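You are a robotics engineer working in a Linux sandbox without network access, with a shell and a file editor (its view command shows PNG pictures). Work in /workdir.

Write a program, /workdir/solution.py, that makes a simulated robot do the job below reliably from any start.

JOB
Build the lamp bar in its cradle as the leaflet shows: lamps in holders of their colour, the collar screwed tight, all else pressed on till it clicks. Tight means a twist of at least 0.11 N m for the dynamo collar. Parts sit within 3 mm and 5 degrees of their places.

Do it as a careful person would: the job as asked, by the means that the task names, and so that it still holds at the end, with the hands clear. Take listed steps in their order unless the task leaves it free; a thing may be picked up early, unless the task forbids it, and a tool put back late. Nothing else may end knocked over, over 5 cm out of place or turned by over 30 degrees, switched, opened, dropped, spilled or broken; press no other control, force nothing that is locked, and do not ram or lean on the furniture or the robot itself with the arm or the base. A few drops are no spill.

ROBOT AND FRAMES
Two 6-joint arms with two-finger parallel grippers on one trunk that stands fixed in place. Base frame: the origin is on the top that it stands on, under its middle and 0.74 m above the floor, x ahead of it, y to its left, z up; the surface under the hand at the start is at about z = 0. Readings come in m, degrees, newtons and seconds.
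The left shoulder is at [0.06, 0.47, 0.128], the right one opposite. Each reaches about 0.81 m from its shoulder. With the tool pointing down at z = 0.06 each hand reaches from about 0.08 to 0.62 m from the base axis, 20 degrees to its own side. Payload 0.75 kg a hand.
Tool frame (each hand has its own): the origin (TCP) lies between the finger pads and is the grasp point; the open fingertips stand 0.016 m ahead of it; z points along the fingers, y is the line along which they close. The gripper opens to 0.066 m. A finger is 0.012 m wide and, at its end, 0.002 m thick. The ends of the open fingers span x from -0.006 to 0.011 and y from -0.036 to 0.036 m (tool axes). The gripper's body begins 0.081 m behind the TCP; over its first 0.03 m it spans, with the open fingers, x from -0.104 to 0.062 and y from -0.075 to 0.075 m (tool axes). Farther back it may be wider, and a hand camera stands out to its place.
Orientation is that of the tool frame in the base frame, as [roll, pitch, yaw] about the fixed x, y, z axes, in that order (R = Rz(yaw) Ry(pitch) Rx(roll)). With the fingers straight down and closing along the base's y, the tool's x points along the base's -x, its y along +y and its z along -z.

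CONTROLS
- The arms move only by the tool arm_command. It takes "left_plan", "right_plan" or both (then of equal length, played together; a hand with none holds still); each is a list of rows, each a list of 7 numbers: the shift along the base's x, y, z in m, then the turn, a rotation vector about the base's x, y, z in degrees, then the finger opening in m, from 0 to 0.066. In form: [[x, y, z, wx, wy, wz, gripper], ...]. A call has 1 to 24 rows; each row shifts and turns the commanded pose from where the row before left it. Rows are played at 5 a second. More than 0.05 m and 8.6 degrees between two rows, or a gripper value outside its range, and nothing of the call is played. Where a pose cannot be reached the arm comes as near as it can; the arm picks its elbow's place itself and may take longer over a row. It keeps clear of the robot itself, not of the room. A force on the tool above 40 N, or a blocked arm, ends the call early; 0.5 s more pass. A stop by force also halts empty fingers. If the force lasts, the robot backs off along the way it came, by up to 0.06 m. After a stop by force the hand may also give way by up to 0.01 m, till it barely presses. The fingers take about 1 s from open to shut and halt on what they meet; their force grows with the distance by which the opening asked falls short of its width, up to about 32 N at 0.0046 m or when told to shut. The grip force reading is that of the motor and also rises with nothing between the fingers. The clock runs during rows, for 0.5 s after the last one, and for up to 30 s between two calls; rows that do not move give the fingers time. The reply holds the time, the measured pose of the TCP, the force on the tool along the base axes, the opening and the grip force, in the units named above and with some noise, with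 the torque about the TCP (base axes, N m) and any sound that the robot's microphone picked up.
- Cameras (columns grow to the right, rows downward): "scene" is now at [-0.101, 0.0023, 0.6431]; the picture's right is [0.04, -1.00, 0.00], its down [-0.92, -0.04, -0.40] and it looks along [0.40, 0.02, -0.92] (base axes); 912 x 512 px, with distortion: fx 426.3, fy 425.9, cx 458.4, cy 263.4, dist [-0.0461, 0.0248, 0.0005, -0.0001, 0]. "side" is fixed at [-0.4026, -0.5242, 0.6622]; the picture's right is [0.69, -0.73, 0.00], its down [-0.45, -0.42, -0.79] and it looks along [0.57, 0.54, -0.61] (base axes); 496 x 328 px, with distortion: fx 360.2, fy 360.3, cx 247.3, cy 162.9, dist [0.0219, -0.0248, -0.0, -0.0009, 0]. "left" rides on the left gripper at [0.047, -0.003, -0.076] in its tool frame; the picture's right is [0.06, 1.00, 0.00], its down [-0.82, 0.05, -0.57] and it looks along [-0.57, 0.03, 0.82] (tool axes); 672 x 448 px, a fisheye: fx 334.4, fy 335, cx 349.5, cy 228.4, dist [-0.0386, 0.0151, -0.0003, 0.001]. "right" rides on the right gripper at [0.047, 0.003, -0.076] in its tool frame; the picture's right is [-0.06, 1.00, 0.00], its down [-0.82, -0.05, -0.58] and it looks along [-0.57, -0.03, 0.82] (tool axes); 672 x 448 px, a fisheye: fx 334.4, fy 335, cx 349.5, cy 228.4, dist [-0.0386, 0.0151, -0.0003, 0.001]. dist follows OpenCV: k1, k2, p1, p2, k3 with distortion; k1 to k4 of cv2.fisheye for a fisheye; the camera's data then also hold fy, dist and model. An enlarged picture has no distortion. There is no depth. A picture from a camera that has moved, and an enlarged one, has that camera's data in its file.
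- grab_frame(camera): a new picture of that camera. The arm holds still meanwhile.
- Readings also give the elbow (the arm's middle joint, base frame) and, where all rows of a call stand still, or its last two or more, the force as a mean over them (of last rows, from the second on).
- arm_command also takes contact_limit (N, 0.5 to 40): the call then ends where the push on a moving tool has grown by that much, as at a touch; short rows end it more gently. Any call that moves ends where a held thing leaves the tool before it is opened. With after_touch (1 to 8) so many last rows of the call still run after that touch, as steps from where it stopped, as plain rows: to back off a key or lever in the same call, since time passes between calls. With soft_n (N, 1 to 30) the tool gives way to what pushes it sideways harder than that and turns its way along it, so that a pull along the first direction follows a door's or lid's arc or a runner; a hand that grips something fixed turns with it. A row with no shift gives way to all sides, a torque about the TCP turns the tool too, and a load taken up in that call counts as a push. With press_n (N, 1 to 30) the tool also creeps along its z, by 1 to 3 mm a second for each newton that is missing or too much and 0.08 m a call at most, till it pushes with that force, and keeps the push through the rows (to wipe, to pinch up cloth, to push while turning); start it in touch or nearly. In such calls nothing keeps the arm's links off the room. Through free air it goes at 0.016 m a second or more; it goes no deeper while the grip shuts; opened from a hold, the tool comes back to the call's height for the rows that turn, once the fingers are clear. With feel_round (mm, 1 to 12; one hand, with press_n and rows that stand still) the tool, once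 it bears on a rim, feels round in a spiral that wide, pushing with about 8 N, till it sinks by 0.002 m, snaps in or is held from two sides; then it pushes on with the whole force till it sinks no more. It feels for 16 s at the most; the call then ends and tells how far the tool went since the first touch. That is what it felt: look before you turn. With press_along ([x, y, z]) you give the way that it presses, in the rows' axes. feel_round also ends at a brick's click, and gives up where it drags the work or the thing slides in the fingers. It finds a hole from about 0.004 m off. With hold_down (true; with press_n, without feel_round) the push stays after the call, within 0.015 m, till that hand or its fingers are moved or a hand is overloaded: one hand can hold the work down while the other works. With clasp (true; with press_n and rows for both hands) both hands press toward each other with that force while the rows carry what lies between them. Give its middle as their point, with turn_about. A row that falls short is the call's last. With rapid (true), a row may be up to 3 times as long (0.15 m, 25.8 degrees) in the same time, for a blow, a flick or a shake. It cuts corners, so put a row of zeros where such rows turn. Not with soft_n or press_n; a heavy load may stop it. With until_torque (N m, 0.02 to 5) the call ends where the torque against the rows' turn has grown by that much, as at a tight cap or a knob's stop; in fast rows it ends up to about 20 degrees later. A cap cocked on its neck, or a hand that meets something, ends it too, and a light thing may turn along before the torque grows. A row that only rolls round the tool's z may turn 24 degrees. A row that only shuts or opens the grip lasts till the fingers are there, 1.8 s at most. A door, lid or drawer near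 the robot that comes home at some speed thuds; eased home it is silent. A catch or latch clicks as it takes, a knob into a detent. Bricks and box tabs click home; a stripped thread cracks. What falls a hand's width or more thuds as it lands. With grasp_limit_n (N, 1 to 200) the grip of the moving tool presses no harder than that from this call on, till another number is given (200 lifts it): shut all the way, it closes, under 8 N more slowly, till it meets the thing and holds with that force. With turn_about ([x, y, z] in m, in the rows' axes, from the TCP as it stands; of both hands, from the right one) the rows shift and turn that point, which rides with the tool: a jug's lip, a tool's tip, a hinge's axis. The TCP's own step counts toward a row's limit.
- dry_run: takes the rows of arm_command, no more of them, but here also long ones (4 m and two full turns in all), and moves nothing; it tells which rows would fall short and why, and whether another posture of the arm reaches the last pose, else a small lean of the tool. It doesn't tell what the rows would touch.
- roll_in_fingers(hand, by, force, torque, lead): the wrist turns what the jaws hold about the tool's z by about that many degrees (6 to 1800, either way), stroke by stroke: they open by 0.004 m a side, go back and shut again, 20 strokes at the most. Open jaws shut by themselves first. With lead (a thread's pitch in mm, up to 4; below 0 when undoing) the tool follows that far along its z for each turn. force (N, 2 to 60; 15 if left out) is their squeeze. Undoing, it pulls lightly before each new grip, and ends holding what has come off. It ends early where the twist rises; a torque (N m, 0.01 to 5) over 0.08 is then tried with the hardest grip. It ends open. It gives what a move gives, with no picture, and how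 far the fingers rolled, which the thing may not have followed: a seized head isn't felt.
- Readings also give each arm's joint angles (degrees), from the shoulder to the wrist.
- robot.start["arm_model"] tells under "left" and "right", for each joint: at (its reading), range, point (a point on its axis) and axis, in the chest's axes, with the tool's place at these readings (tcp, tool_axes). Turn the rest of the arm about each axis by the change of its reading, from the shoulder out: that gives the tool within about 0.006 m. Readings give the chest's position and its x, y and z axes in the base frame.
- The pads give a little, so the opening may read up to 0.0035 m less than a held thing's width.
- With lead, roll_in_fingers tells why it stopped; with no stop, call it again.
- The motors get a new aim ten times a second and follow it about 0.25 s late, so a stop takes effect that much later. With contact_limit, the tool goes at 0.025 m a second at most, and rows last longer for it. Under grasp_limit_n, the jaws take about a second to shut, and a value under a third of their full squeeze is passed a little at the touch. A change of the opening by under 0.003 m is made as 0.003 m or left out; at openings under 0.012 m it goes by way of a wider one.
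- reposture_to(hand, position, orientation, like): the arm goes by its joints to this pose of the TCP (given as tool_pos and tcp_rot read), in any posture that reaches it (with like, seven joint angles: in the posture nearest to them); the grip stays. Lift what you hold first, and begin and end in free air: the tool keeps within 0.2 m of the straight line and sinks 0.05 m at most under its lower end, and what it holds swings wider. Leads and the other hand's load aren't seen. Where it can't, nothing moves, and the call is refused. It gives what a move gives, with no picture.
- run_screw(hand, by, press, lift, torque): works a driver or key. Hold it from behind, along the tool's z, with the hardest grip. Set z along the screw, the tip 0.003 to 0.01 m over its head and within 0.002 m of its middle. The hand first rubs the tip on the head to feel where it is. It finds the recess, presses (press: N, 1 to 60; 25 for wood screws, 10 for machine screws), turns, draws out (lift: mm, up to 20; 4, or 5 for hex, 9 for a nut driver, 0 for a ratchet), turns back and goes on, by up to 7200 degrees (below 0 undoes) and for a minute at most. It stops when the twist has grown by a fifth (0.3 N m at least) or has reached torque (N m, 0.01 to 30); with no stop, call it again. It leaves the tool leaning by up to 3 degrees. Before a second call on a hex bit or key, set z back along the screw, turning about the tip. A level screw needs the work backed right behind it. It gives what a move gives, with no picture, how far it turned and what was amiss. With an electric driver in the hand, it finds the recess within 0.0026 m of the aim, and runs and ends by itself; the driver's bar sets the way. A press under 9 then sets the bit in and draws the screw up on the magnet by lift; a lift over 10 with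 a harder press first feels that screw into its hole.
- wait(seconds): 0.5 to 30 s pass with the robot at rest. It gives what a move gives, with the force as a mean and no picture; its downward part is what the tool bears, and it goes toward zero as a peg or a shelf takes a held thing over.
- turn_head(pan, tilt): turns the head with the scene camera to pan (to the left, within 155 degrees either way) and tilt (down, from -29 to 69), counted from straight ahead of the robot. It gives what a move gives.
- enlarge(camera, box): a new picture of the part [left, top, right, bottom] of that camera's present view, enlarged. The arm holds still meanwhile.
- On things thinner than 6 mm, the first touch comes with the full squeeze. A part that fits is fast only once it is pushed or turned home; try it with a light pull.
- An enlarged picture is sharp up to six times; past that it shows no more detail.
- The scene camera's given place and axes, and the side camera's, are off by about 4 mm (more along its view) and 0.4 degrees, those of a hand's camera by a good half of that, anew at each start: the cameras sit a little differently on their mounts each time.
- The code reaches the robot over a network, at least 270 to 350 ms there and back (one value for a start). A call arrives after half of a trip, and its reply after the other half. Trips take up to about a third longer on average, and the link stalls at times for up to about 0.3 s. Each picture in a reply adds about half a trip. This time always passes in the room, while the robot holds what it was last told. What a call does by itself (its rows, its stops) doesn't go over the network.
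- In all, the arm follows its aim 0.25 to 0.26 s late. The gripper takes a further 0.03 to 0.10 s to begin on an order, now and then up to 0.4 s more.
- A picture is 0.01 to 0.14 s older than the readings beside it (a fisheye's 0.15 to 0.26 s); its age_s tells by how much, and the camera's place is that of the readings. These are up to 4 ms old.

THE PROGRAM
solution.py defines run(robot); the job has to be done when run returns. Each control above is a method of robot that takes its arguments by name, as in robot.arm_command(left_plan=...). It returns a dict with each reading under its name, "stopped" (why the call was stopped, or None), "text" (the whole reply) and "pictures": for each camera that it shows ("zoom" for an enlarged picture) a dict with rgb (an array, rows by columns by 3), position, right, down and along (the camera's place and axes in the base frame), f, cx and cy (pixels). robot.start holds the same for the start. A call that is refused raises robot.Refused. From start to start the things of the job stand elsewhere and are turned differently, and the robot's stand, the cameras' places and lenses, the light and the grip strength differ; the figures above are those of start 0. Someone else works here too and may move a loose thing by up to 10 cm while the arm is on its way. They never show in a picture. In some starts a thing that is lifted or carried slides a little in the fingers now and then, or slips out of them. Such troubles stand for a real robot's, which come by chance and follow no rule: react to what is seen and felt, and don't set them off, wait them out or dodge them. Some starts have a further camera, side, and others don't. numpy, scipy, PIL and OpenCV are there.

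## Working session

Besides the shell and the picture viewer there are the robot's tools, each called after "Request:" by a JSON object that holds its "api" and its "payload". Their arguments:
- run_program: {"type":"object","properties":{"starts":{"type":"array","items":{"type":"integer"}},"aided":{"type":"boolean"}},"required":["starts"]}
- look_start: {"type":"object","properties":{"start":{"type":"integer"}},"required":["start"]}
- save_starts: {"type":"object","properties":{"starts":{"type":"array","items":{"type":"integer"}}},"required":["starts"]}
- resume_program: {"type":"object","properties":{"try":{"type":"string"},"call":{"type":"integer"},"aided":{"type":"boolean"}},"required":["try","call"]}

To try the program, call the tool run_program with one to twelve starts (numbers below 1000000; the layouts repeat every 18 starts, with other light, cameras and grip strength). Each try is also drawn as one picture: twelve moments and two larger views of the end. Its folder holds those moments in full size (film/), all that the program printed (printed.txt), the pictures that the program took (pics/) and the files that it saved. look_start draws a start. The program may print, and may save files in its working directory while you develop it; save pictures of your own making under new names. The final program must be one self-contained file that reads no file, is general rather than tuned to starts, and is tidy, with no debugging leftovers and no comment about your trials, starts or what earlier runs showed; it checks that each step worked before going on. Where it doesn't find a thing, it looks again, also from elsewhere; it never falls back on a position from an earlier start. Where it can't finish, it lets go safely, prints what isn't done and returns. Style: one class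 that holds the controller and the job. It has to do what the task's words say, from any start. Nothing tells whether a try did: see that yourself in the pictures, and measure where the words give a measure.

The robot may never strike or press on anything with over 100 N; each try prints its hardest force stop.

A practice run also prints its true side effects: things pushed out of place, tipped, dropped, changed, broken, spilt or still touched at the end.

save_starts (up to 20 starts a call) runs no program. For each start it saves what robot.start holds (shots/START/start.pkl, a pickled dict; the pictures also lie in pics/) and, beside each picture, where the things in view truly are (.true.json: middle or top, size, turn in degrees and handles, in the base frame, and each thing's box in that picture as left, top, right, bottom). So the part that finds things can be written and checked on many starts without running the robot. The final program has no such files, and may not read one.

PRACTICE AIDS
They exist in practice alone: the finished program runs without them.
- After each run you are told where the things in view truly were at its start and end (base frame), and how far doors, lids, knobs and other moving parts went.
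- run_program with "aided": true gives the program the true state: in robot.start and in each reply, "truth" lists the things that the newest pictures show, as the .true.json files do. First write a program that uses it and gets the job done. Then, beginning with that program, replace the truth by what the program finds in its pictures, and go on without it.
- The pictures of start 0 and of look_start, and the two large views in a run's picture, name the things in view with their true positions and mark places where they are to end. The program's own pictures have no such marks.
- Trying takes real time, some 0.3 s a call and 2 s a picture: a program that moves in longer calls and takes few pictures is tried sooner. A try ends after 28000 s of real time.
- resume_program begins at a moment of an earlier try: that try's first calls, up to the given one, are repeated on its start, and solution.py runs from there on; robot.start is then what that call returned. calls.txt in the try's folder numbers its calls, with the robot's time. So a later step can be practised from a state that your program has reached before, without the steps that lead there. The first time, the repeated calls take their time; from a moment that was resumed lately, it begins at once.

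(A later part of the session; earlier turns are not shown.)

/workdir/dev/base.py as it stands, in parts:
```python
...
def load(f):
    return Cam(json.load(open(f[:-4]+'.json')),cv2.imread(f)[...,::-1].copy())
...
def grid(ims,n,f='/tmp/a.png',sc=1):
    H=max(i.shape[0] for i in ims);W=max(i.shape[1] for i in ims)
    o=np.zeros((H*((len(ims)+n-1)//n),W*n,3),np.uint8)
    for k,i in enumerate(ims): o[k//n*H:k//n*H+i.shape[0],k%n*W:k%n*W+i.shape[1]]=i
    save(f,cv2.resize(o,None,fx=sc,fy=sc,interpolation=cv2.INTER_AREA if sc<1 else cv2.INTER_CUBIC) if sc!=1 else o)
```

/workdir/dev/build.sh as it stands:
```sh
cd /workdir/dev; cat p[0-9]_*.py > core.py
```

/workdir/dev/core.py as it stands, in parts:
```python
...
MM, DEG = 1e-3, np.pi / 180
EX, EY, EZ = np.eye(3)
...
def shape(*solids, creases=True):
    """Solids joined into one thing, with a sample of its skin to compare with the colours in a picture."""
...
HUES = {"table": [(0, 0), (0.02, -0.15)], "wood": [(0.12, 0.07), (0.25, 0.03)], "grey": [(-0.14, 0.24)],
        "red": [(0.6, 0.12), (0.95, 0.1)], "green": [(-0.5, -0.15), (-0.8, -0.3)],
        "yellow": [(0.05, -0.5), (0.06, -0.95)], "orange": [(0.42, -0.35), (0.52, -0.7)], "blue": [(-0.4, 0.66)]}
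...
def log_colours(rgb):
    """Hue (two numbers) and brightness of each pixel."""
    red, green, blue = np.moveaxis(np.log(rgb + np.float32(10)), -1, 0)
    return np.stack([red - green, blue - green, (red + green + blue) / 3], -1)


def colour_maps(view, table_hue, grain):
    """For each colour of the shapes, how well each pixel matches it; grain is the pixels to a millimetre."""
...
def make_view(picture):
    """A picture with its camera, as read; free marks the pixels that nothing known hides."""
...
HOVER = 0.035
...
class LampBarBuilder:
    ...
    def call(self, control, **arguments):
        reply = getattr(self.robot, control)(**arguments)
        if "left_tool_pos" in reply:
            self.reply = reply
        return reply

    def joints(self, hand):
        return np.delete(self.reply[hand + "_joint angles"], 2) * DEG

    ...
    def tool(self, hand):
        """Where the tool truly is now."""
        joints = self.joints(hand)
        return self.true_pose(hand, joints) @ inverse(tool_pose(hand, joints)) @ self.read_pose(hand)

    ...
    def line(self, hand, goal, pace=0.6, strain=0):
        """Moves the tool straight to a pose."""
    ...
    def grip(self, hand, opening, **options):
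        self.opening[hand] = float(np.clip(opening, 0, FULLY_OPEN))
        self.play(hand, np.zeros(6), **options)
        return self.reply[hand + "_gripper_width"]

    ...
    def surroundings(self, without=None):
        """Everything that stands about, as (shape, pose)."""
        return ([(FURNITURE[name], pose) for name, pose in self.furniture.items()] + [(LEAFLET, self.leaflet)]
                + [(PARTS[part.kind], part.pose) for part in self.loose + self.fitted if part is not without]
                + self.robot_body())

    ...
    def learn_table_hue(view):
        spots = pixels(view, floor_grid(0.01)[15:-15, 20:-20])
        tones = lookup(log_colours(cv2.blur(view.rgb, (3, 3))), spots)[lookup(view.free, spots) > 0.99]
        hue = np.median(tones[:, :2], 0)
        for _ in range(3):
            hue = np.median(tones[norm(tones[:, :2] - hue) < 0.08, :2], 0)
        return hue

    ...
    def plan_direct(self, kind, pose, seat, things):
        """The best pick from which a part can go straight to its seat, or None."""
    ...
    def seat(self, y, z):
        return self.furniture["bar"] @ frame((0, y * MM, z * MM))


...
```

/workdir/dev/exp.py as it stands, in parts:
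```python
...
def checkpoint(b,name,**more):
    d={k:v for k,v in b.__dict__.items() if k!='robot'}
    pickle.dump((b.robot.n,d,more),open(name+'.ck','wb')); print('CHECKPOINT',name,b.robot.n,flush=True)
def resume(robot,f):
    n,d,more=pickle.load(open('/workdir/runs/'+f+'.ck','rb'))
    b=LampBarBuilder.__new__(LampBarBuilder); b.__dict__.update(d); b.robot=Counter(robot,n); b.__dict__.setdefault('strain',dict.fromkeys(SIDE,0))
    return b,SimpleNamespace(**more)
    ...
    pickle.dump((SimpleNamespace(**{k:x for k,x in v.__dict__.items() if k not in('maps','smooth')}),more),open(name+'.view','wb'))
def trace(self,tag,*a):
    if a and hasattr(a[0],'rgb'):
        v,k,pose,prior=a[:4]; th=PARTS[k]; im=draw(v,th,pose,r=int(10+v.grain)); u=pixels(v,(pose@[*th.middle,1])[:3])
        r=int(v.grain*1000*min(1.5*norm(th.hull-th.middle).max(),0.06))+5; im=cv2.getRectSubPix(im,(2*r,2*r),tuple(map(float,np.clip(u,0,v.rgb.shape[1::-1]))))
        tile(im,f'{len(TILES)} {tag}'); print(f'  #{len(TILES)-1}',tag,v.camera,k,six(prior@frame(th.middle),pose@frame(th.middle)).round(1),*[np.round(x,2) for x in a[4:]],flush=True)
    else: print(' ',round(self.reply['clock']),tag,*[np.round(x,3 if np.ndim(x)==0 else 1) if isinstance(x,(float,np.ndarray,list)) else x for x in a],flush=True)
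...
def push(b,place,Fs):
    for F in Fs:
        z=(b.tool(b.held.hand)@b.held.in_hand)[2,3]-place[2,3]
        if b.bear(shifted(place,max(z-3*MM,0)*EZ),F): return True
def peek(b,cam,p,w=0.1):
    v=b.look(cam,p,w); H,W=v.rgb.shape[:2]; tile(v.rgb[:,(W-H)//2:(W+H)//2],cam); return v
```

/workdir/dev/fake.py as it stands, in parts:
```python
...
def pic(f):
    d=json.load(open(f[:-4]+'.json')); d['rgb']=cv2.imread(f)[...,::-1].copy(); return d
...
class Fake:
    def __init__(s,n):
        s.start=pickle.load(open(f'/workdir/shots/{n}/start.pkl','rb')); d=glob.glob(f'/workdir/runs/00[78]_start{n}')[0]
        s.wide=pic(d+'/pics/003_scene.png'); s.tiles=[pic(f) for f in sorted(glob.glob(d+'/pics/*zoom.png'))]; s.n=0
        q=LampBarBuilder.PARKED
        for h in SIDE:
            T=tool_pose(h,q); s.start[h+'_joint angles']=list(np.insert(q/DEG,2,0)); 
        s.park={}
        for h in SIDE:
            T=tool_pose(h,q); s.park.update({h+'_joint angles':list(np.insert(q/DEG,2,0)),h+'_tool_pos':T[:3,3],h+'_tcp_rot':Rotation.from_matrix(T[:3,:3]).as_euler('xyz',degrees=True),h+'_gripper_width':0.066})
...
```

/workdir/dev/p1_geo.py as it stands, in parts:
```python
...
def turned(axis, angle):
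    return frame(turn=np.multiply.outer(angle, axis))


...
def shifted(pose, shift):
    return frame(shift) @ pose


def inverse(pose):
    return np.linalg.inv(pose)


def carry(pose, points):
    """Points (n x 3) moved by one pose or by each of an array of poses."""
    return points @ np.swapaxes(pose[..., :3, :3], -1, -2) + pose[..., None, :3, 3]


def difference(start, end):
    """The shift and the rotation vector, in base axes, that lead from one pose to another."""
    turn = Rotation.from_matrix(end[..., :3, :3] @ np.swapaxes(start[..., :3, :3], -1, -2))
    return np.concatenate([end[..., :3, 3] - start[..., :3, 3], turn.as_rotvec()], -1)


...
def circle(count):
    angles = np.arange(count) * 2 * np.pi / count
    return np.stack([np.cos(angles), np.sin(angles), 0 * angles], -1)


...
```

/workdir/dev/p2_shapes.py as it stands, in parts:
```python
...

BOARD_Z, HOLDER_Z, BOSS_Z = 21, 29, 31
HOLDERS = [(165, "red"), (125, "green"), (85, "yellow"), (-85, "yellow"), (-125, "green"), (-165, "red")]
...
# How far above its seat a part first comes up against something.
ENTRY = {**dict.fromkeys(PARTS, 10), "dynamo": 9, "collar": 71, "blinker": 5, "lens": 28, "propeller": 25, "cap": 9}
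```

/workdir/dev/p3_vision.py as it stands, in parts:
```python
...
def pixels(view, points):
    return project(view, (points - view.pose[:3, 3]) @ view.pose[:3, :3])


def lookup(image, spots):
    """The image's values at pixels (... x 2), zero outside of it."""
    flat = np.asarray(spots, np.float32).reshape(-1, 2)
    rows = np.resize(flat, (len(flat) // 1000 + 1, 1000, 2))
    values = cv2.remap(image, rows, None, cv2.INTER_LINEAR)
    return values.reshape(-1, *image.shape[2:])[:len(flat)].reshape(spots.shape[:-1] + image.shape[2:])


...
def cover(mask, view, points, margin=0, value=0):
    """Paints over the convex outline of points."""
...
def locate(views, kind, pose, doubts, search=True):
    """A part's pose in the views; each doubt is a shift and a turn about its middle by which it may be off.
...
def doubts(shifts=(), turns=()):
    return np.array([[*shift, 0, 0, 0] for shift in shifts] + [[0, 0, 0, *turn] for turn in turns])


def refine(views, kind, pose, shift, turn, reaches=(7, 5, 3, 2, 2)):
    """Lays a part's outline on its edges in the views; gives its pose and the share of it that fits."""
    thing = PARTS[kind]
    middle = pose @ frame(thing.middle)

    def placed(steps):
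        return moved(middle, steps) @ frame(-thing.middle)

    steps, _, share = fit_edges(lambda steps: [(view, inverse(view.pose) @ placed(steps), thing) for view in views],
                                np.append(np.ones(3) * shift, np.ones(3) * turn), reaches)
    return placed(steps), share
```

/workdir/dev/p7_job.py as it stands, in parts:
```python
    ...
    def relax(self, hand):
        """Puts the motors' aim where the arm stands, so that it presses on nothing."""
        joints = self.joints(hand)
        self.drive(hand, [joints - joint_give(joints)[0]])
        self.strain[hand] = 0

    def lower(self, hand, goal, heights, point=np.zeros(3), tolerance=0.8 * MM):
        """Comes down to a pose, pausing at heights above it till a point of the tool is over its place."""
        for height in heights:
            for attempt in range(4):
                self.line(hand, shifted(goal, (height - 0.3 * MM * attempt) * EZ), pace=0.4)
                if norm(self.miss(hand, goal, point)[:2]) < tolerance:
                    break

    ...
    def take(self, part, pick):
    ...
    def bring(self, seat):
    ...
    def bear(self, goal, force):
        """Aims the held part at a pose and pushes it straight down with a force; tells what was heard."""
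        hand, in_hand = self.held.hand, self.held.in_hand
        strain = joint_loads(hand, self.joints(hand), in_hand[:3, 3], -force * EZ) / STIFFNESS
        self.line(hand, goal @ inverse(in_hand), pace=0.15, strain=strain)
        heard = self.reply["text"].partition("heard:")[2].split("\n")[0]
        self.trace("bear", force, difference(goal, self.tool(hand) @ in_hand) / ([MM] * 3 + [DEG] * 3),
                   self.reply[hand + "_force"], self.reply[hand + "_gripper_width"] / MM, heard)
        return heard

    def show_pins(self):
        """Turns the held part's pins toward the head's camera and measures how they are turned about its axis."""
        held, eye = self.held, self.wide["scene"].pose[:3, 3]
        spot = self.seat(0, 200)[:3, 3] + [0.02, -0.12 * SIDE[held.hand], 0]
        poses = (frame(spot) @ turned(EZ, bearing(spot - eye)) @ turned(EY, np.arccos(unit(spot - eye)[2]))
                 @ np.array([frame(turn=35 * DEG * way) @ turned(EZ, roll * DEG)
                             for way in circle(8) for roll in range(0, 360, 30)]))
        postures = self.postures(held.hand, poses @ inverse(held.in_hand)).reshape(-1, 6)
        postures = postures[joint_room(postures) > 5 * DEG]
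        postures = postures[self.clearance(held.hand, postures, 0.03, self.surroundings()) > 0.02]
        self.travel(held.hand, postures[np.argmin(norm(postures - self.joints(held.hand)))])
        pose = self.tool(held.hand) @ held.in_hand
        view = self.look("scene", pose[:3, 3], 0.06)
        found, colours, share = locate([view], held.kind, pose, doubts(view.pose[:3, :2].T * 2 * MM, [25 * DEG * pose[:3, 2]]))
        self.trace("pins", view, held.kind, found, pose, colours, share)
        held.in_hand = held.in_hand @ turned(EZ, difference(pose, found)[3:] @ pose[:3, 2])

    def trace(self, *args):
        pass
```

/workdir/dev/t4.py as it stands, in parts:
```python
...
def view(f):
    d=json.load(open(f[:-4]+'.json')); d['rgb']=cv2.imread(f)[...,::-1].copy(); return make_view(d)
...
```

View /workdir/runs/018_start0/t0.png

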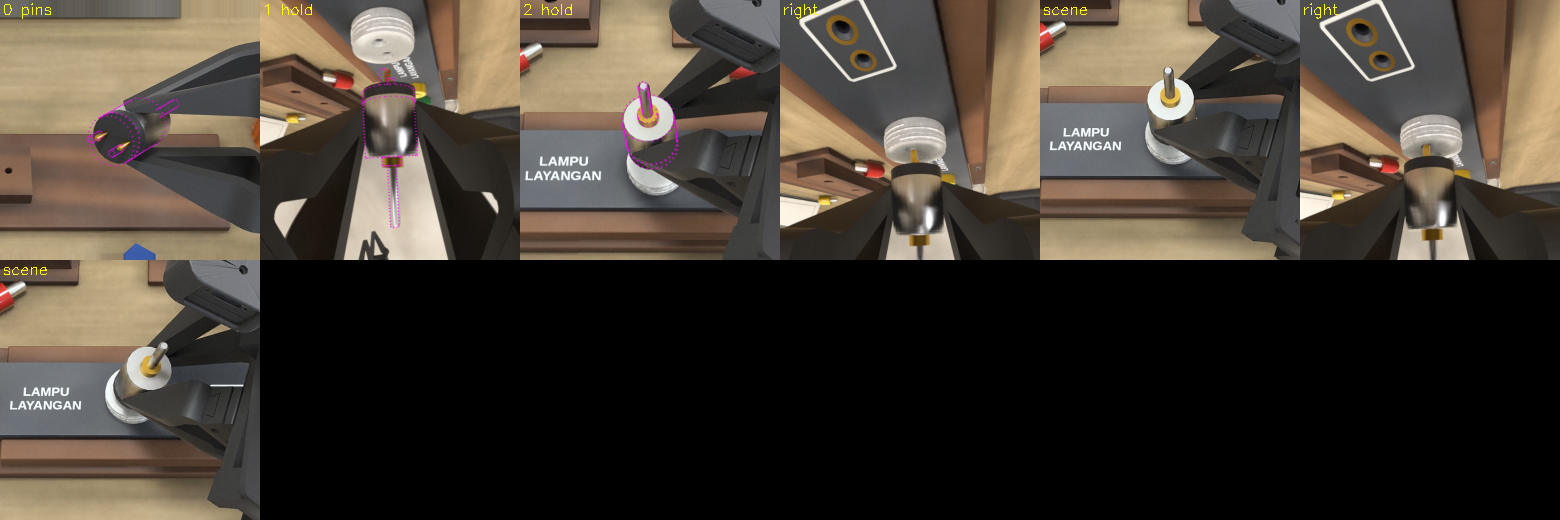

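```bash
cd /workdir/dev; ls ../runs/018_start0/pics; python - <<'E'
from t9 import *
from fake import pic
import glob
n,d,more=pickle.load(open('/workdir/runs/018_start0/a.ck','rb'))
f=sorted(glob.glob('/workdir/runs/018_start0/pics/*zoom.png'))[0]; v=make_view(pic(f)); print(v.rgb.shape,v.focal)
m=colour_maps(v,d['table_hue']['scene'],5)
c=lambda im: cv2.resize(im[157:357,356:556],(600,600),interpolation=cv2.INTER_CUBIC)
g=lambda k: np.uint8(np.dstack([m[k]]*3).clip(0,1)*255)
grid([c(v.rgb),c(g('brass')),c(g('dark'))],3)
E
```

```text
020_zoom.json
020_zoom.png
023_zoom.json
023_zoom.png
026_zoom.json
026_zoom.png
027_zoom.json
027_zoom.png
038_zoom.json
038_zoom.png
039_zoom.json
039_zoom.png
052_zoom.json
052_zoom.png
053_zoom.json
053_zoom.png
(514, 912, 3) [2552.1 2552.1]
```

View /tmp/a.png

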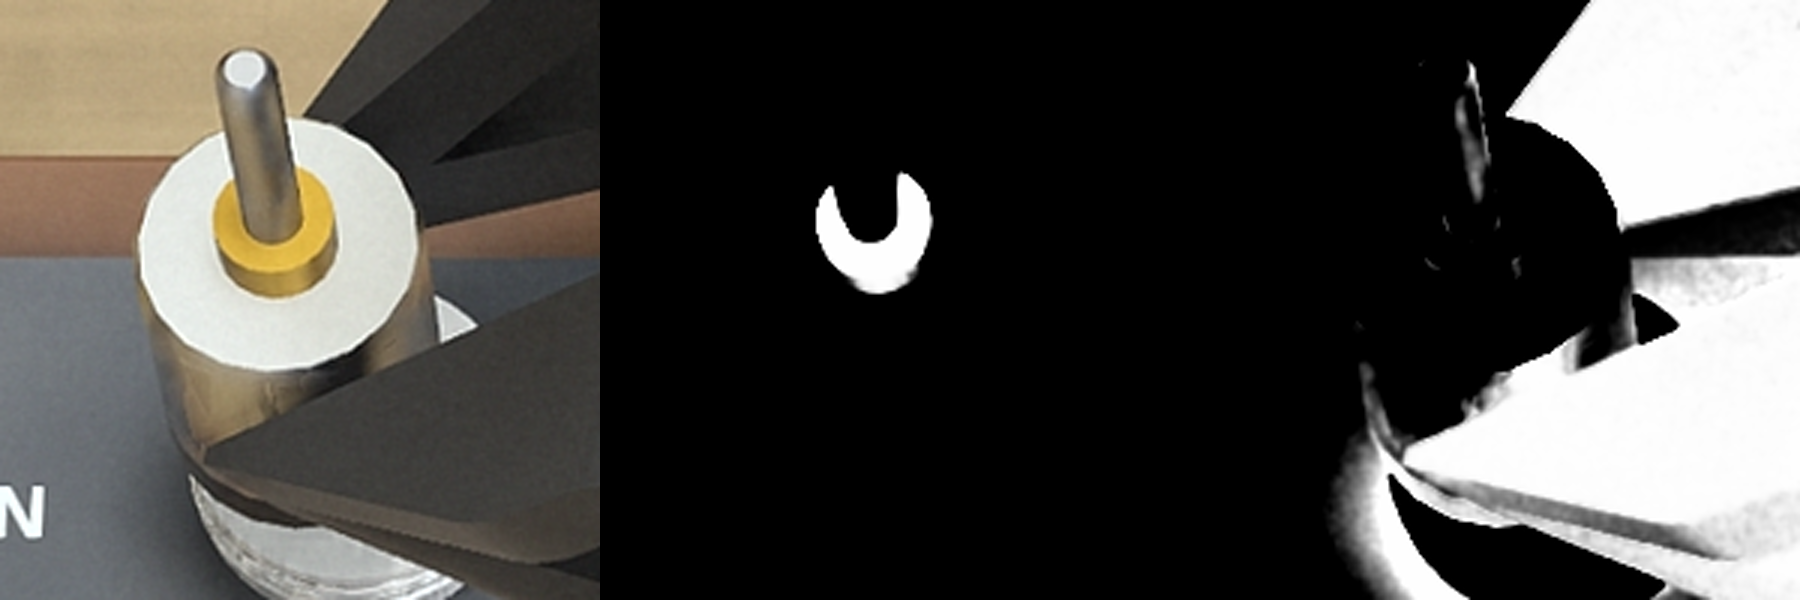

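```bash
cd /workdir/dev; python - <<'E'
from t9 import *
from fake import pic
import glob
n,d,more=pickle.load(open('/workdir/runs/018_start0/a.ck','rb'))
f=sorted(glob.glob('/workdir/runs/018_start0/pics/*zoom.png'))[1]; v=make_view(pic(f)); print(v.rgb.shape,v.focal)
m=colour_maps(v,d['table_hue']['scene'],5)
c=lambda im: cv2.resize(im[137:377,336:576],(480,480),interpolation=cv2.INTER_CUBIC)
g=lambda k: np.uint8(np.dstack([m[k]]*3).clip(0,1)*255)
grid([c(v.rgb),c(g('brass')),c(g('dark'))],3)
E
```

```text
(514, 912, 3) [2526.6 2526.6]
```

View /tmp/a.png

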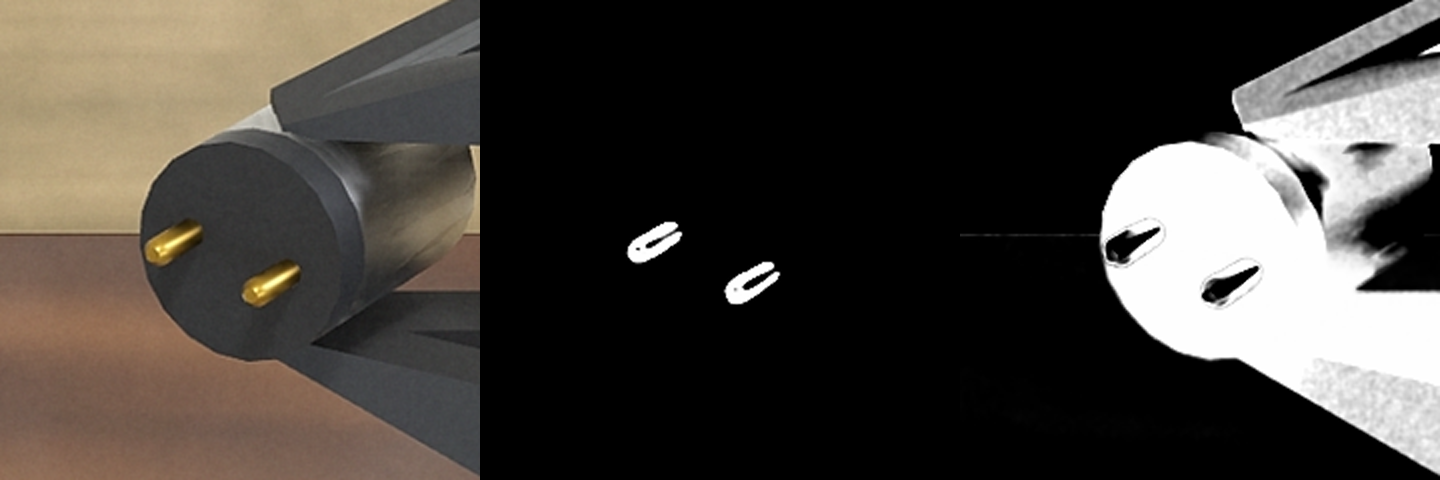

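```bash
cd /workdir/dev; python - <<'E'
s=open('p7_job.py').read()
a=s.index('        found, colours, share = locate([view], held.kind, pose, doubts(view.pose'); b=s.index('    def trace')
s=s[:a]+'''        roll, match = pin_roll(view, pose)
        held.in_hand = held.in_hand @ turned(EZ, roll)
        self.trace("pins", view, held.kind, pose @ turned(EZ, roll), pose, roll / DEG, match)

'''+s[b:]
open('p7_job.py','w').write(s)
s=open('p3_vision.py').read()
s=s.replace('''def refine(views''','''def pin_roll(view, pose):
    """The dynamo's turn about its axis, from the step between its two pins, and how well they repeat."""
    near = np.zeros_like(view.free)
    cover(near, view, carry(pose, np.vstack([0.012 * circle(12) + z * EZ for z in (0, -0.01)])), value=1)
    brass = cv2.GaussianBlur(view.maps["brass"] * near, (0, 0), 0.3 * view.grain)
    spots, rolls = np.argwhere(brass > 0.05)[:, ::-1], np.arange(-90, 90, 0.25) * DEG
    pins = pixels(view, carry(pose @ turned(EZ, rolls), np.array([[0, 6, -4], [0, -6, -4]]) * MM))
    shown = lookup(brass, spots)
    repeats = lookup(brass, spots + (pins[:, 0] - pins[:, 1])[:, None]) @ shown / (shown @ shown / 2 + 1)
    return rolls[repeats.argmax()], repeats.max()


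def refine(views''')
open('p3_vision.py','w').write(s)
E
sh build.sh
```

```text
(no output)
```

Request:
{"api": "resume_program", "payload": {"try": "015_start0", "call": 15}}

```text
start 0: the program ran to its end; ended at 58 s after 23 calls; force stops 0; side effects: nl dynamo is still touched; picture: runs/019_start0/film.png
truly, at the start (base frame, m): dynamo middle [0.286, -0.333, 0.012], turned -116.0 degrees; dynamo collar middle [0.322, -0.232, 0.021], turned 105.0 degrees; blinker block middle [0.218, -0.125, 0.012], turned 50.0 degrees; red lamp middle [0.377, -0.019, 0.007], turned -158.0 degrees; green lamp middle [0.383, 0.028, 0.007], turned -51.0 degrees; yellow lamp middle [0.305, 0.321, 0.013], turned 18.0 degrees; yellow lamp middle [0.379, 0.221, 0.007], turned 155.0 degrees; green lamp middle [0.319, 0.383, 0.007], turned -101.0 degrees; red lamp middle [0.239, 0.114, 0.007], turned -145.0 degrees; lamp lens middle [0.378, 0.094, 0.012], turned -107.0 degrees; lamp lens middle [0.144, 0.267, 0.012], turned 90.0 degrees; lamp lens middle [0.239, 0.441, 0.012], turned -38.0 degrees; lamp lens middle [0.256, 0.374, 0.012], turned -89.0 degrees; lamp lens middle [0.368, 0.437, 0.012], turned -124.0 degrees; lamp lens middle [0.23, 0.203, 0.012], turned 125.0 degrees; propeller middle [0.047, -0.3, 0.008], turned -71.0 degrees
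truly, at the end (base frame, m): dynamo middle [0.171, 0.036, 0.06], turned -89.0 degrees; dynamo collar middle [0.322, -0.232, 0.021], turned 105.0 degrees; blinker block middle [0.218, -0.125, 0.012], turned 50.0 degrees; red lamp middle [0.377, -0.019, 0.007], turned -158.0 degrees; green lamp middle [0.383, 0.028, 0.007], turned -51.0 degrees; yellow lamp middle [0.305, 0.321, 0.013], turned 18.0 degrees; yellow lamp middle [0.379, 0.221, 0.007], turned 155.0 degrees; green lamp middle [0.319, 0.383, 0.007], turned -101.0 degrees; red lamp middle [0.239, 0.114, 0.007], turned -145.0 degrees; lamp lens middle [0.378, 0.094, 0.012], turned -107.0 degrees; lamp lens middle [0.144, 0.267, 0.012], turned 90.0 degrees; lamp lens middle [0.239, 0.441, 0.012], turned -38.0 degrees; lamp lens middle [0.256, 0.374, 0.012], turned -89.0 degrees; lamp lens middle [0.368, 0.437, 0.012], turned -124.0 degrees; lamp lens middle [0.23, 0.203, 0.012], turned 125.0 degrees; propeller middle [0.047, -0.3, 0.008], turned -71.0 degrees
  #0 pins scene dynamo [ 0.   0.   0.   2.4 -2.3 -1.6] 3.75 0.97
[ 50.5  -3.9 149.4 -37.8 -65.9 143.6]
  33 bring 0.647 [ 72.8  17.6 119.5 -48.3 -14.9  42.4]
  #1 hold right dynamo [-1.   0.1  0.6 -1.3  0.1  0. ] 0.36 0.31
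  #2 hold scene dynamo [-1.   0.1  0.6 -1.3  0.1  0. ] 0.36 0.31
CHECKPOINT a 21
  51 bear 1 [-0.7 -0.8 -1.8 -0.3  0.3 -0.1] [-0.7 -2.2  1.4] 22.9 
  52 bear 3 [-0.4 -0.4  0.1  0.1  0.5 -0.3] [-0.9  1.1  6. ] 22.9 
  53 bear 5 [-0.3  0.1  2.3  0.4  0.5 -0.3] [-1.6 -4.1  9.3] 22.9 
  54 bear 8 [-0.2  0.6  2.5  0.2 -0.   0. ] [-2.9 -8.2 10.4] 22.9 
  56 bear 11 [-0.3  1.   2.3  0.2  0.1 -0.2] [-3.  -6.  15.9] 22.9 
  57 bear 14 [-0.2  0.5  1.3  0.3 -0.   0.1] [-1.3  4.7 15.1] 22.9  snap
CHECKPOINT b 38
```

```bash
cd /workdir/dev; python - <<'E'
from t9 import *
import glob
fs=sorted(glob.glob('/workdir/runs/019_start0/pics/*zoom.png')); r=lambda f: cv2.imread(f)[...,::-1]
grid([r(fs[-4])[136:536,136:536],r(fs[-2])[136:536,136:536],r(fs[-1])[57:457,256:656]],3,sc=1.3)
E
```

```text
(no output)
```

View /tmp/a.png

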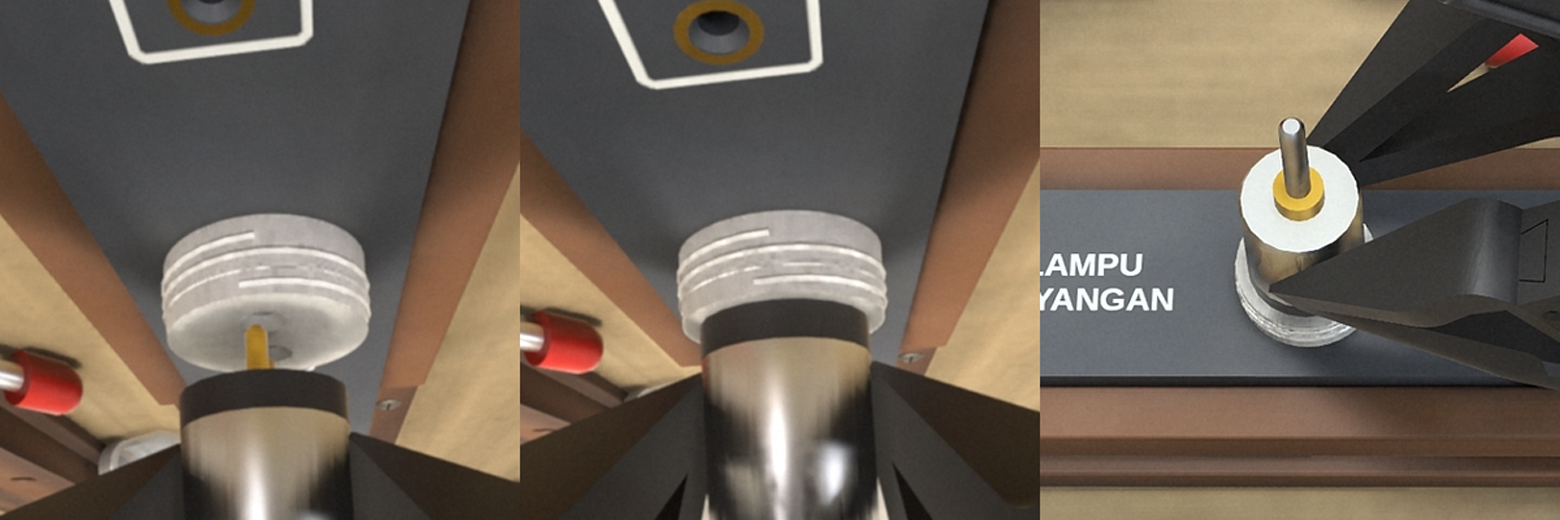

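```bash
cd /workdir/dev
sed -i 's/BOARD_Z, HOLDER_Z, BOSS_Z = 21, 29, 31/BOARD_Z, HOLDER_Z, BOSS_Z = 21, 29, 33/; s/"collar": 71/"collar": 73/' p2_shapes.py
python - <<'E'
s=open('p7_job.py').read()
s=s.replace('''    def trace(self''','''    def let_go(self, rise=HOVER):
        """Opens the fingers a little and lifts the hand off the part; gives the part as it is left."""
        held = self.held
        self.relax(held.hand)
        part = SimpleNamespace(kind=held.kind, pose=self.tool(held.hand) @ held.in_hand)
        self.grip(held.hand, held.width + 0.009)
        self.held = None
        self.line(held.hand, shifted(self.tool(held.hand), rise * EZ))
        return part

    def trace(self''')
s=s.replace('''self.trace("bear", force, difference(goal,''','''self.trace("bear", force, difference(goal, self.tool(hand) @ in_hand)[2] / MM + goal[2, 3] / MM, difference(goal,''')
open('p7_job.py','w').write(s)
E
sh build.sh; cat > ../solution.py <<'E'
import sys; sys.path.insert(0,'/workdir/dev')
from exp import *
def run(robot):
    b,m=resume(robot,'019_start0/b'); h=b.held.hand
    p=b.let_go(); p.pose=b.seat(0,BOSS_Z); b.fitted.append(p)
    p=near(b,'collar',(0,0)); S=b.seat(0,22)
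    pk=b.plan_direct(p.kind,p.pose,S,b.surroundings(p)); print(pk.hand,pk.cost,pk.posture/DEG,pk.grasp[:3,3]*1000,pk.grasp[:3,2])
    b.take(p,pk); place=b.bring(S); h=pk.hand
    b.lower(h,place@inverse(b.held.in_hand),[0.046,0.016],b.held.in_hand[:3,3],0.8*MM)
    peek(b,h,S[:3,3]); peek(b,'scene',S[:3,3]+0.03*EZ)
    push(b,place,[1,2,3,4,4])
    peek(b,h,S[:3,3]); peek(b,'scene',S[:3,3]+0.03*EZ)
    checkpoint(b,'a',place=place); print(b.joints(h)/DEG)
    r=b.call('roll_in_fingers',hand=h,by=1080,force=15,torque=0.15,lead=3); print(r['text']); print((b.tool(h)@b.held.in_hand)[:3,3]*1000,b.joints(h)/DEG)
    peek(b,h,S[:3,3]); peek(b,'scene',S[:3,3]+0.03*EZ)
    checkpoint(b,'b',place=place)
E
```

```text
(no output)
```

Request:
{"api": "resume_program", "payload": {"try": "019_start0", "call": 38}}

```text
start 0: the program ran to its end; ended at 103 s after 34 calls; force stops 0; side effects: nl collar is still touched; picture: runs/020_start0/film.png
truly, at the start (base frame, m): dynamo middle [0.286, -0.333, 0.012], turned -116.0 degrees; dynamo collar middle [0.322, -0.232, 0.021], turned 105.0 degrees; blinker block middle [0.218, -0.125, 0.012], turned 50.0 degrees; red lamp middle [0.377, -0.019, 0.007], turned -158.0 degrees; green lamp middle [0.383, 0.028, 0.007], turned -51.0 degrees; yellow lamp middle [0.305, 0.321, 0.013], turned 18.0 degrees; yellow lamp middle [0.379, 0.221, 0.007], turned 155.0 degrees; green lamp middle [0.319, 0.383, 0.007], turned -101.0 degrees; red lamp middle [0.239, 0.114, 0.007], turned -145.0 degrees; lamp lens middle [0.378, 0.094, 0.012], turned -107.0 degrees; lamp lens middle [0.144, 0.267, 0.012], turned 90.0 degrees; lamp lens middle [0.239, 0.441, 0.012], turned -38.0 degrees; lamp lens middle [0.256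, 0.374, 0.012], turned -89.0 degrees; lamp lens middle [0.368, 0.437, 0.012], turned -124.0 degrees; lamp lens middle [0.23, 0.203, 0.012], turned 125.0 degrees; propeller middle [0.047, -0.3, 0.008], turned -71.0 degrees
truly, at the end (base frame, m): dynamo middle [0.17, 0.036, 0.06], turned -90.0 degrees; dynamo collar middle [0.172, 0.041, 0.074], turned 144.0 degrees; blinker block middle [0.218, -0.125, 0.012], turned 50.0 degrees; red lamp middle [0.377, -0.019, 0.007], turned -158.0 degrees; green lamp middle [0.383, 0.028, 0.007], turned -51.0 degrees; yellow lamp middle [0.305, 0.321, 0.013], turned 18.0 degrees; yellow lamp middle [0.379, 0.221, 0.007], turned 155.0 degrees; green lamp middle [0.319, 0.383, 0.007], turned -101.0 degrees; red lamp middle [0.239, 0.114, 0.007], turned -145.0 degrees; lamp lens middle [0.378, 0.094, 0.012], turned -107.0 degrees; lamp lens middle [0.144, 0.267, 0.012], turned 90.0 degrees; lamp lens middle [0.239, 0.441, 0.012], turned -38.0 degrees; lamp lens middle [0.256, 0.374, 0.012], turned -89.0 degrees; lamp lens middle [0.368, 0.437, 0.012], turned -124.0 degrees; lamp lens middle [0.23, 0.203, 0.012], turned 125.0 degrees; propeller middle [0.047, -0.3, 0.008], turned -71.0 degrees
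right 0.5361408579675058 [ 40.48   9.4  116.15   5.97  54.5   -5.2 ] [-0.  0. 40.] [ 0. -0. -1.]
  #0 sight right collar [-0.2 -2.3 -0.1 -4.6 -0.3  0.2] 0.45 0.07
  73 down [0.  0.8 0.3] [1.8 0.  1. ]
  76 shut 0.037 [0.5 1.3 0.1]
  77 bring 0.195 [76.9 35.6 68.7  3.2 74.4  2.7]
  #1 hold right collar [-0.5 -1.8 -2.2 -1.7  0.4  0. ] 0.27 0.04
  #2 hold scene collar [-0.5 -1.8 -2.2 -1.7  0.4  0. ] 0.27 0.04
  95 bear 1 39.39 [ 0.8  1.6  2.4  0.5 -0.3  0. ] [ 0.8  3.2 29.2] 36.6 
  96 bear 2 36.492 [ 0.3  0.8  0.1  0.1 -0.2  0.2] [-0.2  0.4 29.7] 36.6 
  97 bear 3 35.991 [ 0.1  0.6  2.5 -0.  -0.2  0.1] [-0.3  0.  29.9] 36.6 
  98 bear 4 34.995 [ 0.2  0.7  2.   0.  -0.1  0.1] [ 0.8  3.2 32.1] 36.6 
  99 bear 4 33.71 [ 0.5  0.5  1.7  0.1 -0.1  0. ] [ 0.3  2.9 32.5] 36.6 
CHECKPOINT a 69
[77.  34.  68.9  3.  74.   2.6]
clock: 101.7
left_tool_pos: [0.3652, 0.4471, 0.2841]
left_tcp_rot: [179.7, 9.8, 175.3]
left_force: [-0.6, 0.4, -0.3]
left_mean force: [0.13, -0.02, 0.04]
left_wrist_torque: [0.01, 0.03, 0.05]
left_gripper_width: 0.0659
left_grip_force: 0.0
left_joint angles: [4.5, -15.7, 0.0, 96.5, -0.3, 89.4, -0.3]
left_elbow: [0.036, 0.472, 0.4327]
right_tool_pos: [0.1654, 0.026, 0.0384]
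right_tcp_rot: [177.2, -2.2, -106.8]
right_force: [0.1, 0.9, 2.0]
right_mean force: [1.02, 2.55, 11.01]
right_wrist_torque: [-0.01, -0.02, -0.01]
right_gripper_width: 0.0314
right_grip_force: 15.3
right_joint angles: [76.8, 37.2, 0.0, 70.9, 3.1, 74.0, 2.7]
right_elbow: [0.1121, -0.247, 0.3311]
chest position: [0.0001, -0.0001, 0.1279]
chest axes: [[1.0, 0.0, 0.0], [0.0, 1.0, 0.0], [0.0, 0.0, 1.0]]
head pan, tilt: [0.1, 63.0]
fingers rolled: 0.0
strokes: 0
stopped: the grip shut on nothing
[174.15  17.86  -4.14] [76.8 37.2 70.9  3.1 74.   2.7]
CHECKPOINT b 72
```

View /workdir/runs/020_start0/t0.png

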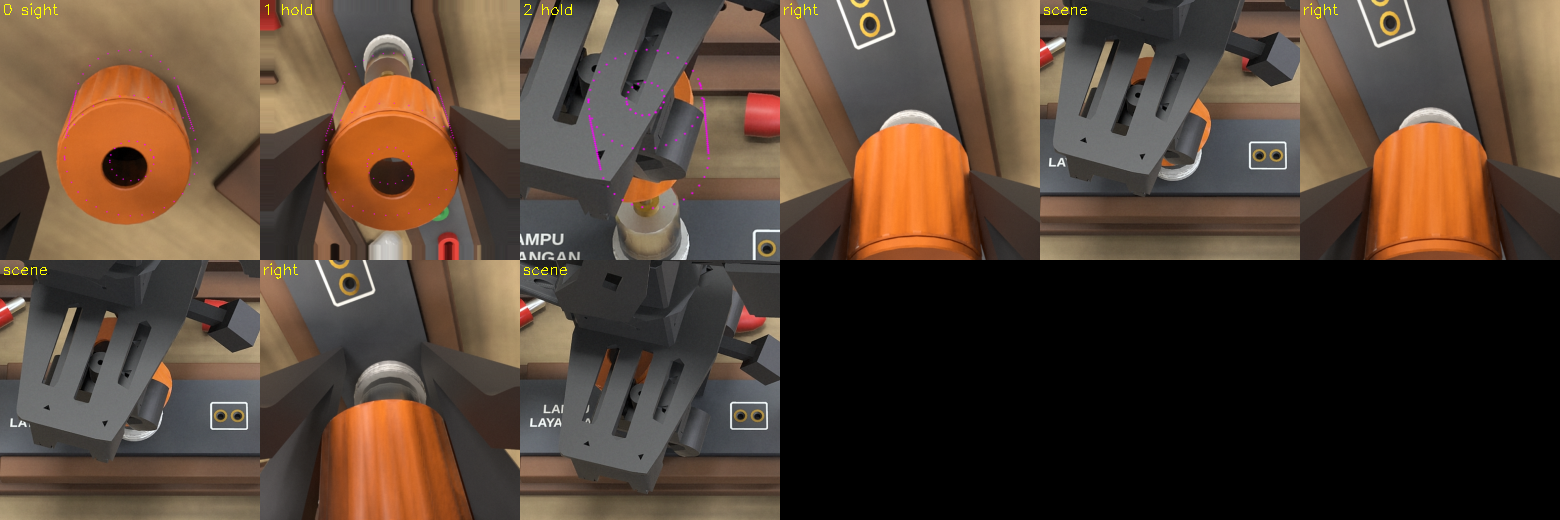

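```bash
cd /workdir/dev
cat > t12.py <<'E'
from fake import *
import matplotlib; 
E
python -c "import matplotlib; print(matplotlib.__version__)"; cat plot.py; python - <<'E'
import json
print(json.load(open('/workdir/shots/0/pics/000_left.true.json'))['things'][0])
E
ls ../shots/0/pics
```

```text
import numpy as np,cv2
def plot(series,f='/tmp/a.png',W=1400,H=170):
    ims=[]
    for name,ys in series:
        ys=np.atleast_2d(ys); im=np.full((H,W,3),255,np.uint8); lo,hi=np.nanmin(ys),np.nanmax(ys)+1e-9
        if lo<0<hi: cv2.line(im,(0,int(H-10-(0-lo)/(hi-lo)*(H-20))),(W,int(H-10-(0-lo)/(hi-lo)*(H-20))),(200,200,200))
        for y,c in zip(ys,[(0,0,255),(255,0,0),(0,150,0),(0,0,0)]):
            p=np.int32(np.c_[np.linspace(10,W-10,len(y)),H-10-(y-lo)/(hi-lo)*(H-20)]); cv2.polylines(im,[p],False,c,1,cv2.LINE_AA)
            for q in p: cv2.circle(im,tuple(map(int,q)),2,c,-1)
        cv2.putText(im,f'{name} {lo:.2f}..{hi:.2f}',(5,14),0,0.5,(0,0,0)); im[-1]=0; ims.append(im)
    cv2.imwrite(f,np.vstack(ims))
{'name': 'dynamo', 'centre': [0.286, -0.333, 0.012], 'size': [0.024, 0.024, 0.071], 'yaw': -116.0, 'tilt': 90, 'foot_top_z': [0.0, 0.024], 'box': [-12, 90, 9, 124]}
000_left.json
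000_left.png
000_left.true.json
000_right.json
000_right.png
000_right.true.json
000_scene.json
000_scene.png
000_scene.true.json
000_side.json
000_side.png
000_side.true.jsonTraceback (most recent call last):
  File "<string>", line 1, in <module>
    import matplotlib; print(matplotlib.__version__)
    ^^^^^^^^^^^^^^^^^
ModuleNotFoundError: No module named 'matplotlib'
```

```bash
cd /workdir/dev; cat > t12.py <<'E'
from fake import *
COL={'dynamo collar':(255,128,0),'red lamp':(255,0,0),'green lamp':(0,200,0),'yellow lamp':(200,200,0),'blinker block':(0,0,255),'lamp lens':(0,220,220),'dynamo':(120,120,120)}
ims=[]
for cams in ('scene',),('left','right'):
  im=np.full((800,760,3),255,np.uint8); P=lambda a,b:(int(330+a*260),int(260-b*260))
  for a in np.arange(-1,1.6,.5): cv2.line(im,P(a,1),P(a,-2),(220,220,220)); cv2.line(im,P(-1.3,a-1),P(1.7,a-1),(220,220,220))
  for n in range(18):
    for cam in cams:
        f=f'/workdir/shots/{n}/pics/000_{cam}.png'; v=make_view(pickle.load(open(f'/workdir/shots/{n}/start.pkl','rb'))['pictures'][cam]); tone=log_colours(cv2.blur(v.rgb,(2,2)))
        if cam!='scene': v.free[v.rgb.shape[0]//3:]=0; v.free[v.rgb.max(2)<30]=0
        hue=LampBarBuilder.learn_table_hue(v)
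        if cam=='left' or cam=='scene': print(cam[0],hue.round(2),end='')
        for t in json.load(open(f[:-4]+'.true.json'))['things']:
            if t['name'] not in COL or t['name']=='dynamo': continue
            l,tp,r,bt=t['box']; w,h=r-l,bt-tp; k=0.3 if 'coll' in t['name'] else 0.42
            if l<20 or tp<0 or r>v.rgb.shape[1]-20 or (cam!='scene' and bt>150): continue
            x=tone[int(tp+k*h):int(bt-k*h)+1,int(l+k*w):int(r-k*w)+1,:2].reshape(-1,2)-hue
            for a,b in x[::max(1,len(x)//25)]: cv2.circle(im,P(a,b),1,COL[t['name']],-1)
  for k,hs in HUES.items():
    for a,b in hs: cv2.drawMarker(im,P(a,b),(0,0,0),cv2.MARKER_CROSS,12,2); cv2.putText(im,k,P(a+.03,b),0,0.45,(0,0,0))
  ims.append(im)
grid(ims,2)
E
python t12.py
```

```text
s [ 0.12 -0.24]s [ 0.17 -0.32]s [ 0.19 -0.31]s [ 0.14 -0.29]s [ 0.21 -0.32]s [ 0.12 -0.31]s [ 0.19 -0.32]s [ 0.16 -0.3 ]s [ 0.16 -0.3 ]s [ 0.2  -0.31]s [ 0.18 -0.29]s [ 0.2  -0.32]s [ 0.16 -0.28]s [ 0.2  -0.32]s [ 0.13 -0.3 ]s [ 0.18 -0.29]s [ 0.17 -0.31]s [ 0.24 -0.36]l [ 0.12 -0.26]Traceback (most recent call last):
  File "/workdir/dev/t12.py", line 15, in <module>
    l,tp,r,bt=t['box']; w,h=r-l,bt-tp; k=0.3 if 'coll' in t['name'] else 0.42
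              ~^^^^^^^
KeyError: 'box'
```

View /tmp/a.png

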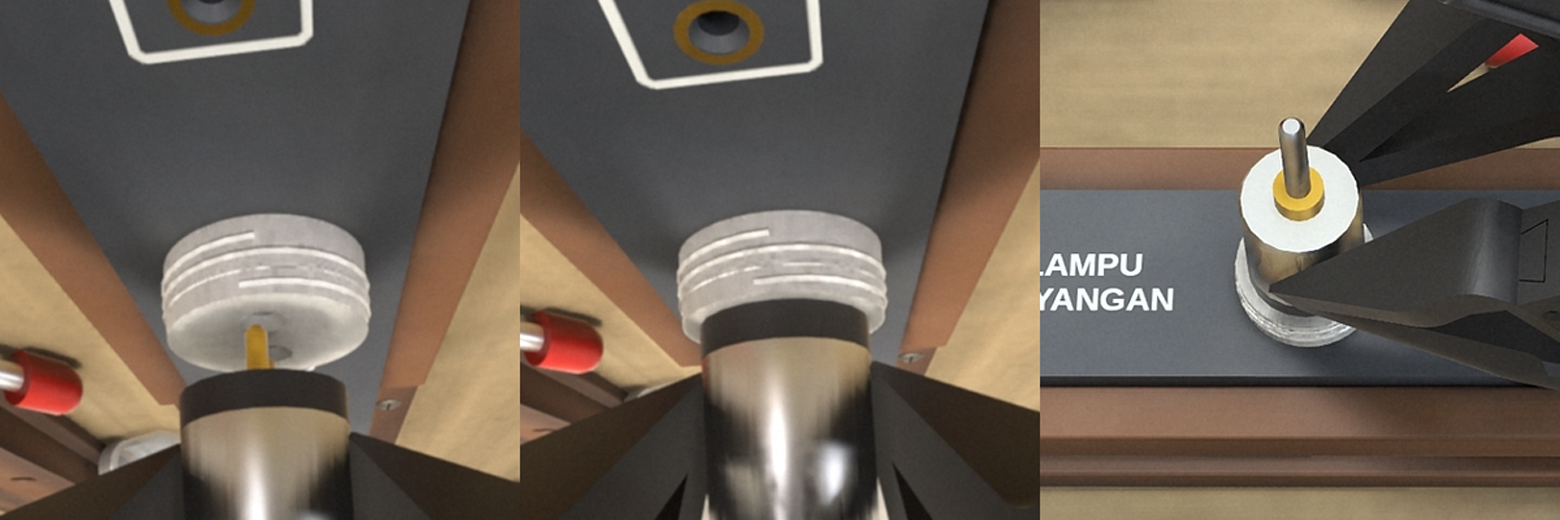

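```bash
cd /workdir/dev; sed -i "s/ or t\['name'\]=='dynamo': continue/ or t['name']=='dynamo' or 'box' not in t: continue/" t12.py; python t12.py
```

```text
s [ 0.12 -0.24]s [ 0.17 -0.32]s [ 0.19 -0.31]s [ 0.14 -0.29]s [ 0.21 -0.32]s [ 0.12 -0.31]s [ 0.19 -0.32]s [ 0.16 -0.3 ]s [ 0.16 -0.3 ]s [ 0.2  -0.31]s [ 0.18 -0.29]s [ 0.2  -0.32]s [ 0.16 -0.28]s [ 0.2  -0.32]s [ 0.13 -0.3 ]s [ 0.18 -0.29]s [ 0.17 -0.31]s [ 0.24 -0.36]l [ 0.12 -0.26]l [ 0.19 -0.32]l [ 0.15 -0.33]l [ 0.18 -0.14]l [ 0.14 -0.3 ]l [ 0.15 -0.28]l [ 0.19 -0.32]l [ 0.16 -0.31]l [ 0.18 -0.32]l [ 0.15 -0.28]l [ 0.17 -0.3 ]l [ 0.16 -0.3 ]l [ 0.14 -0.3 ]l [ 0.15 -0.29]l [ 0.15 -0.29]l [ 0.18 -0.3 ]l [ 0.2  -0.34]l [ 0.11 -0.28]
```

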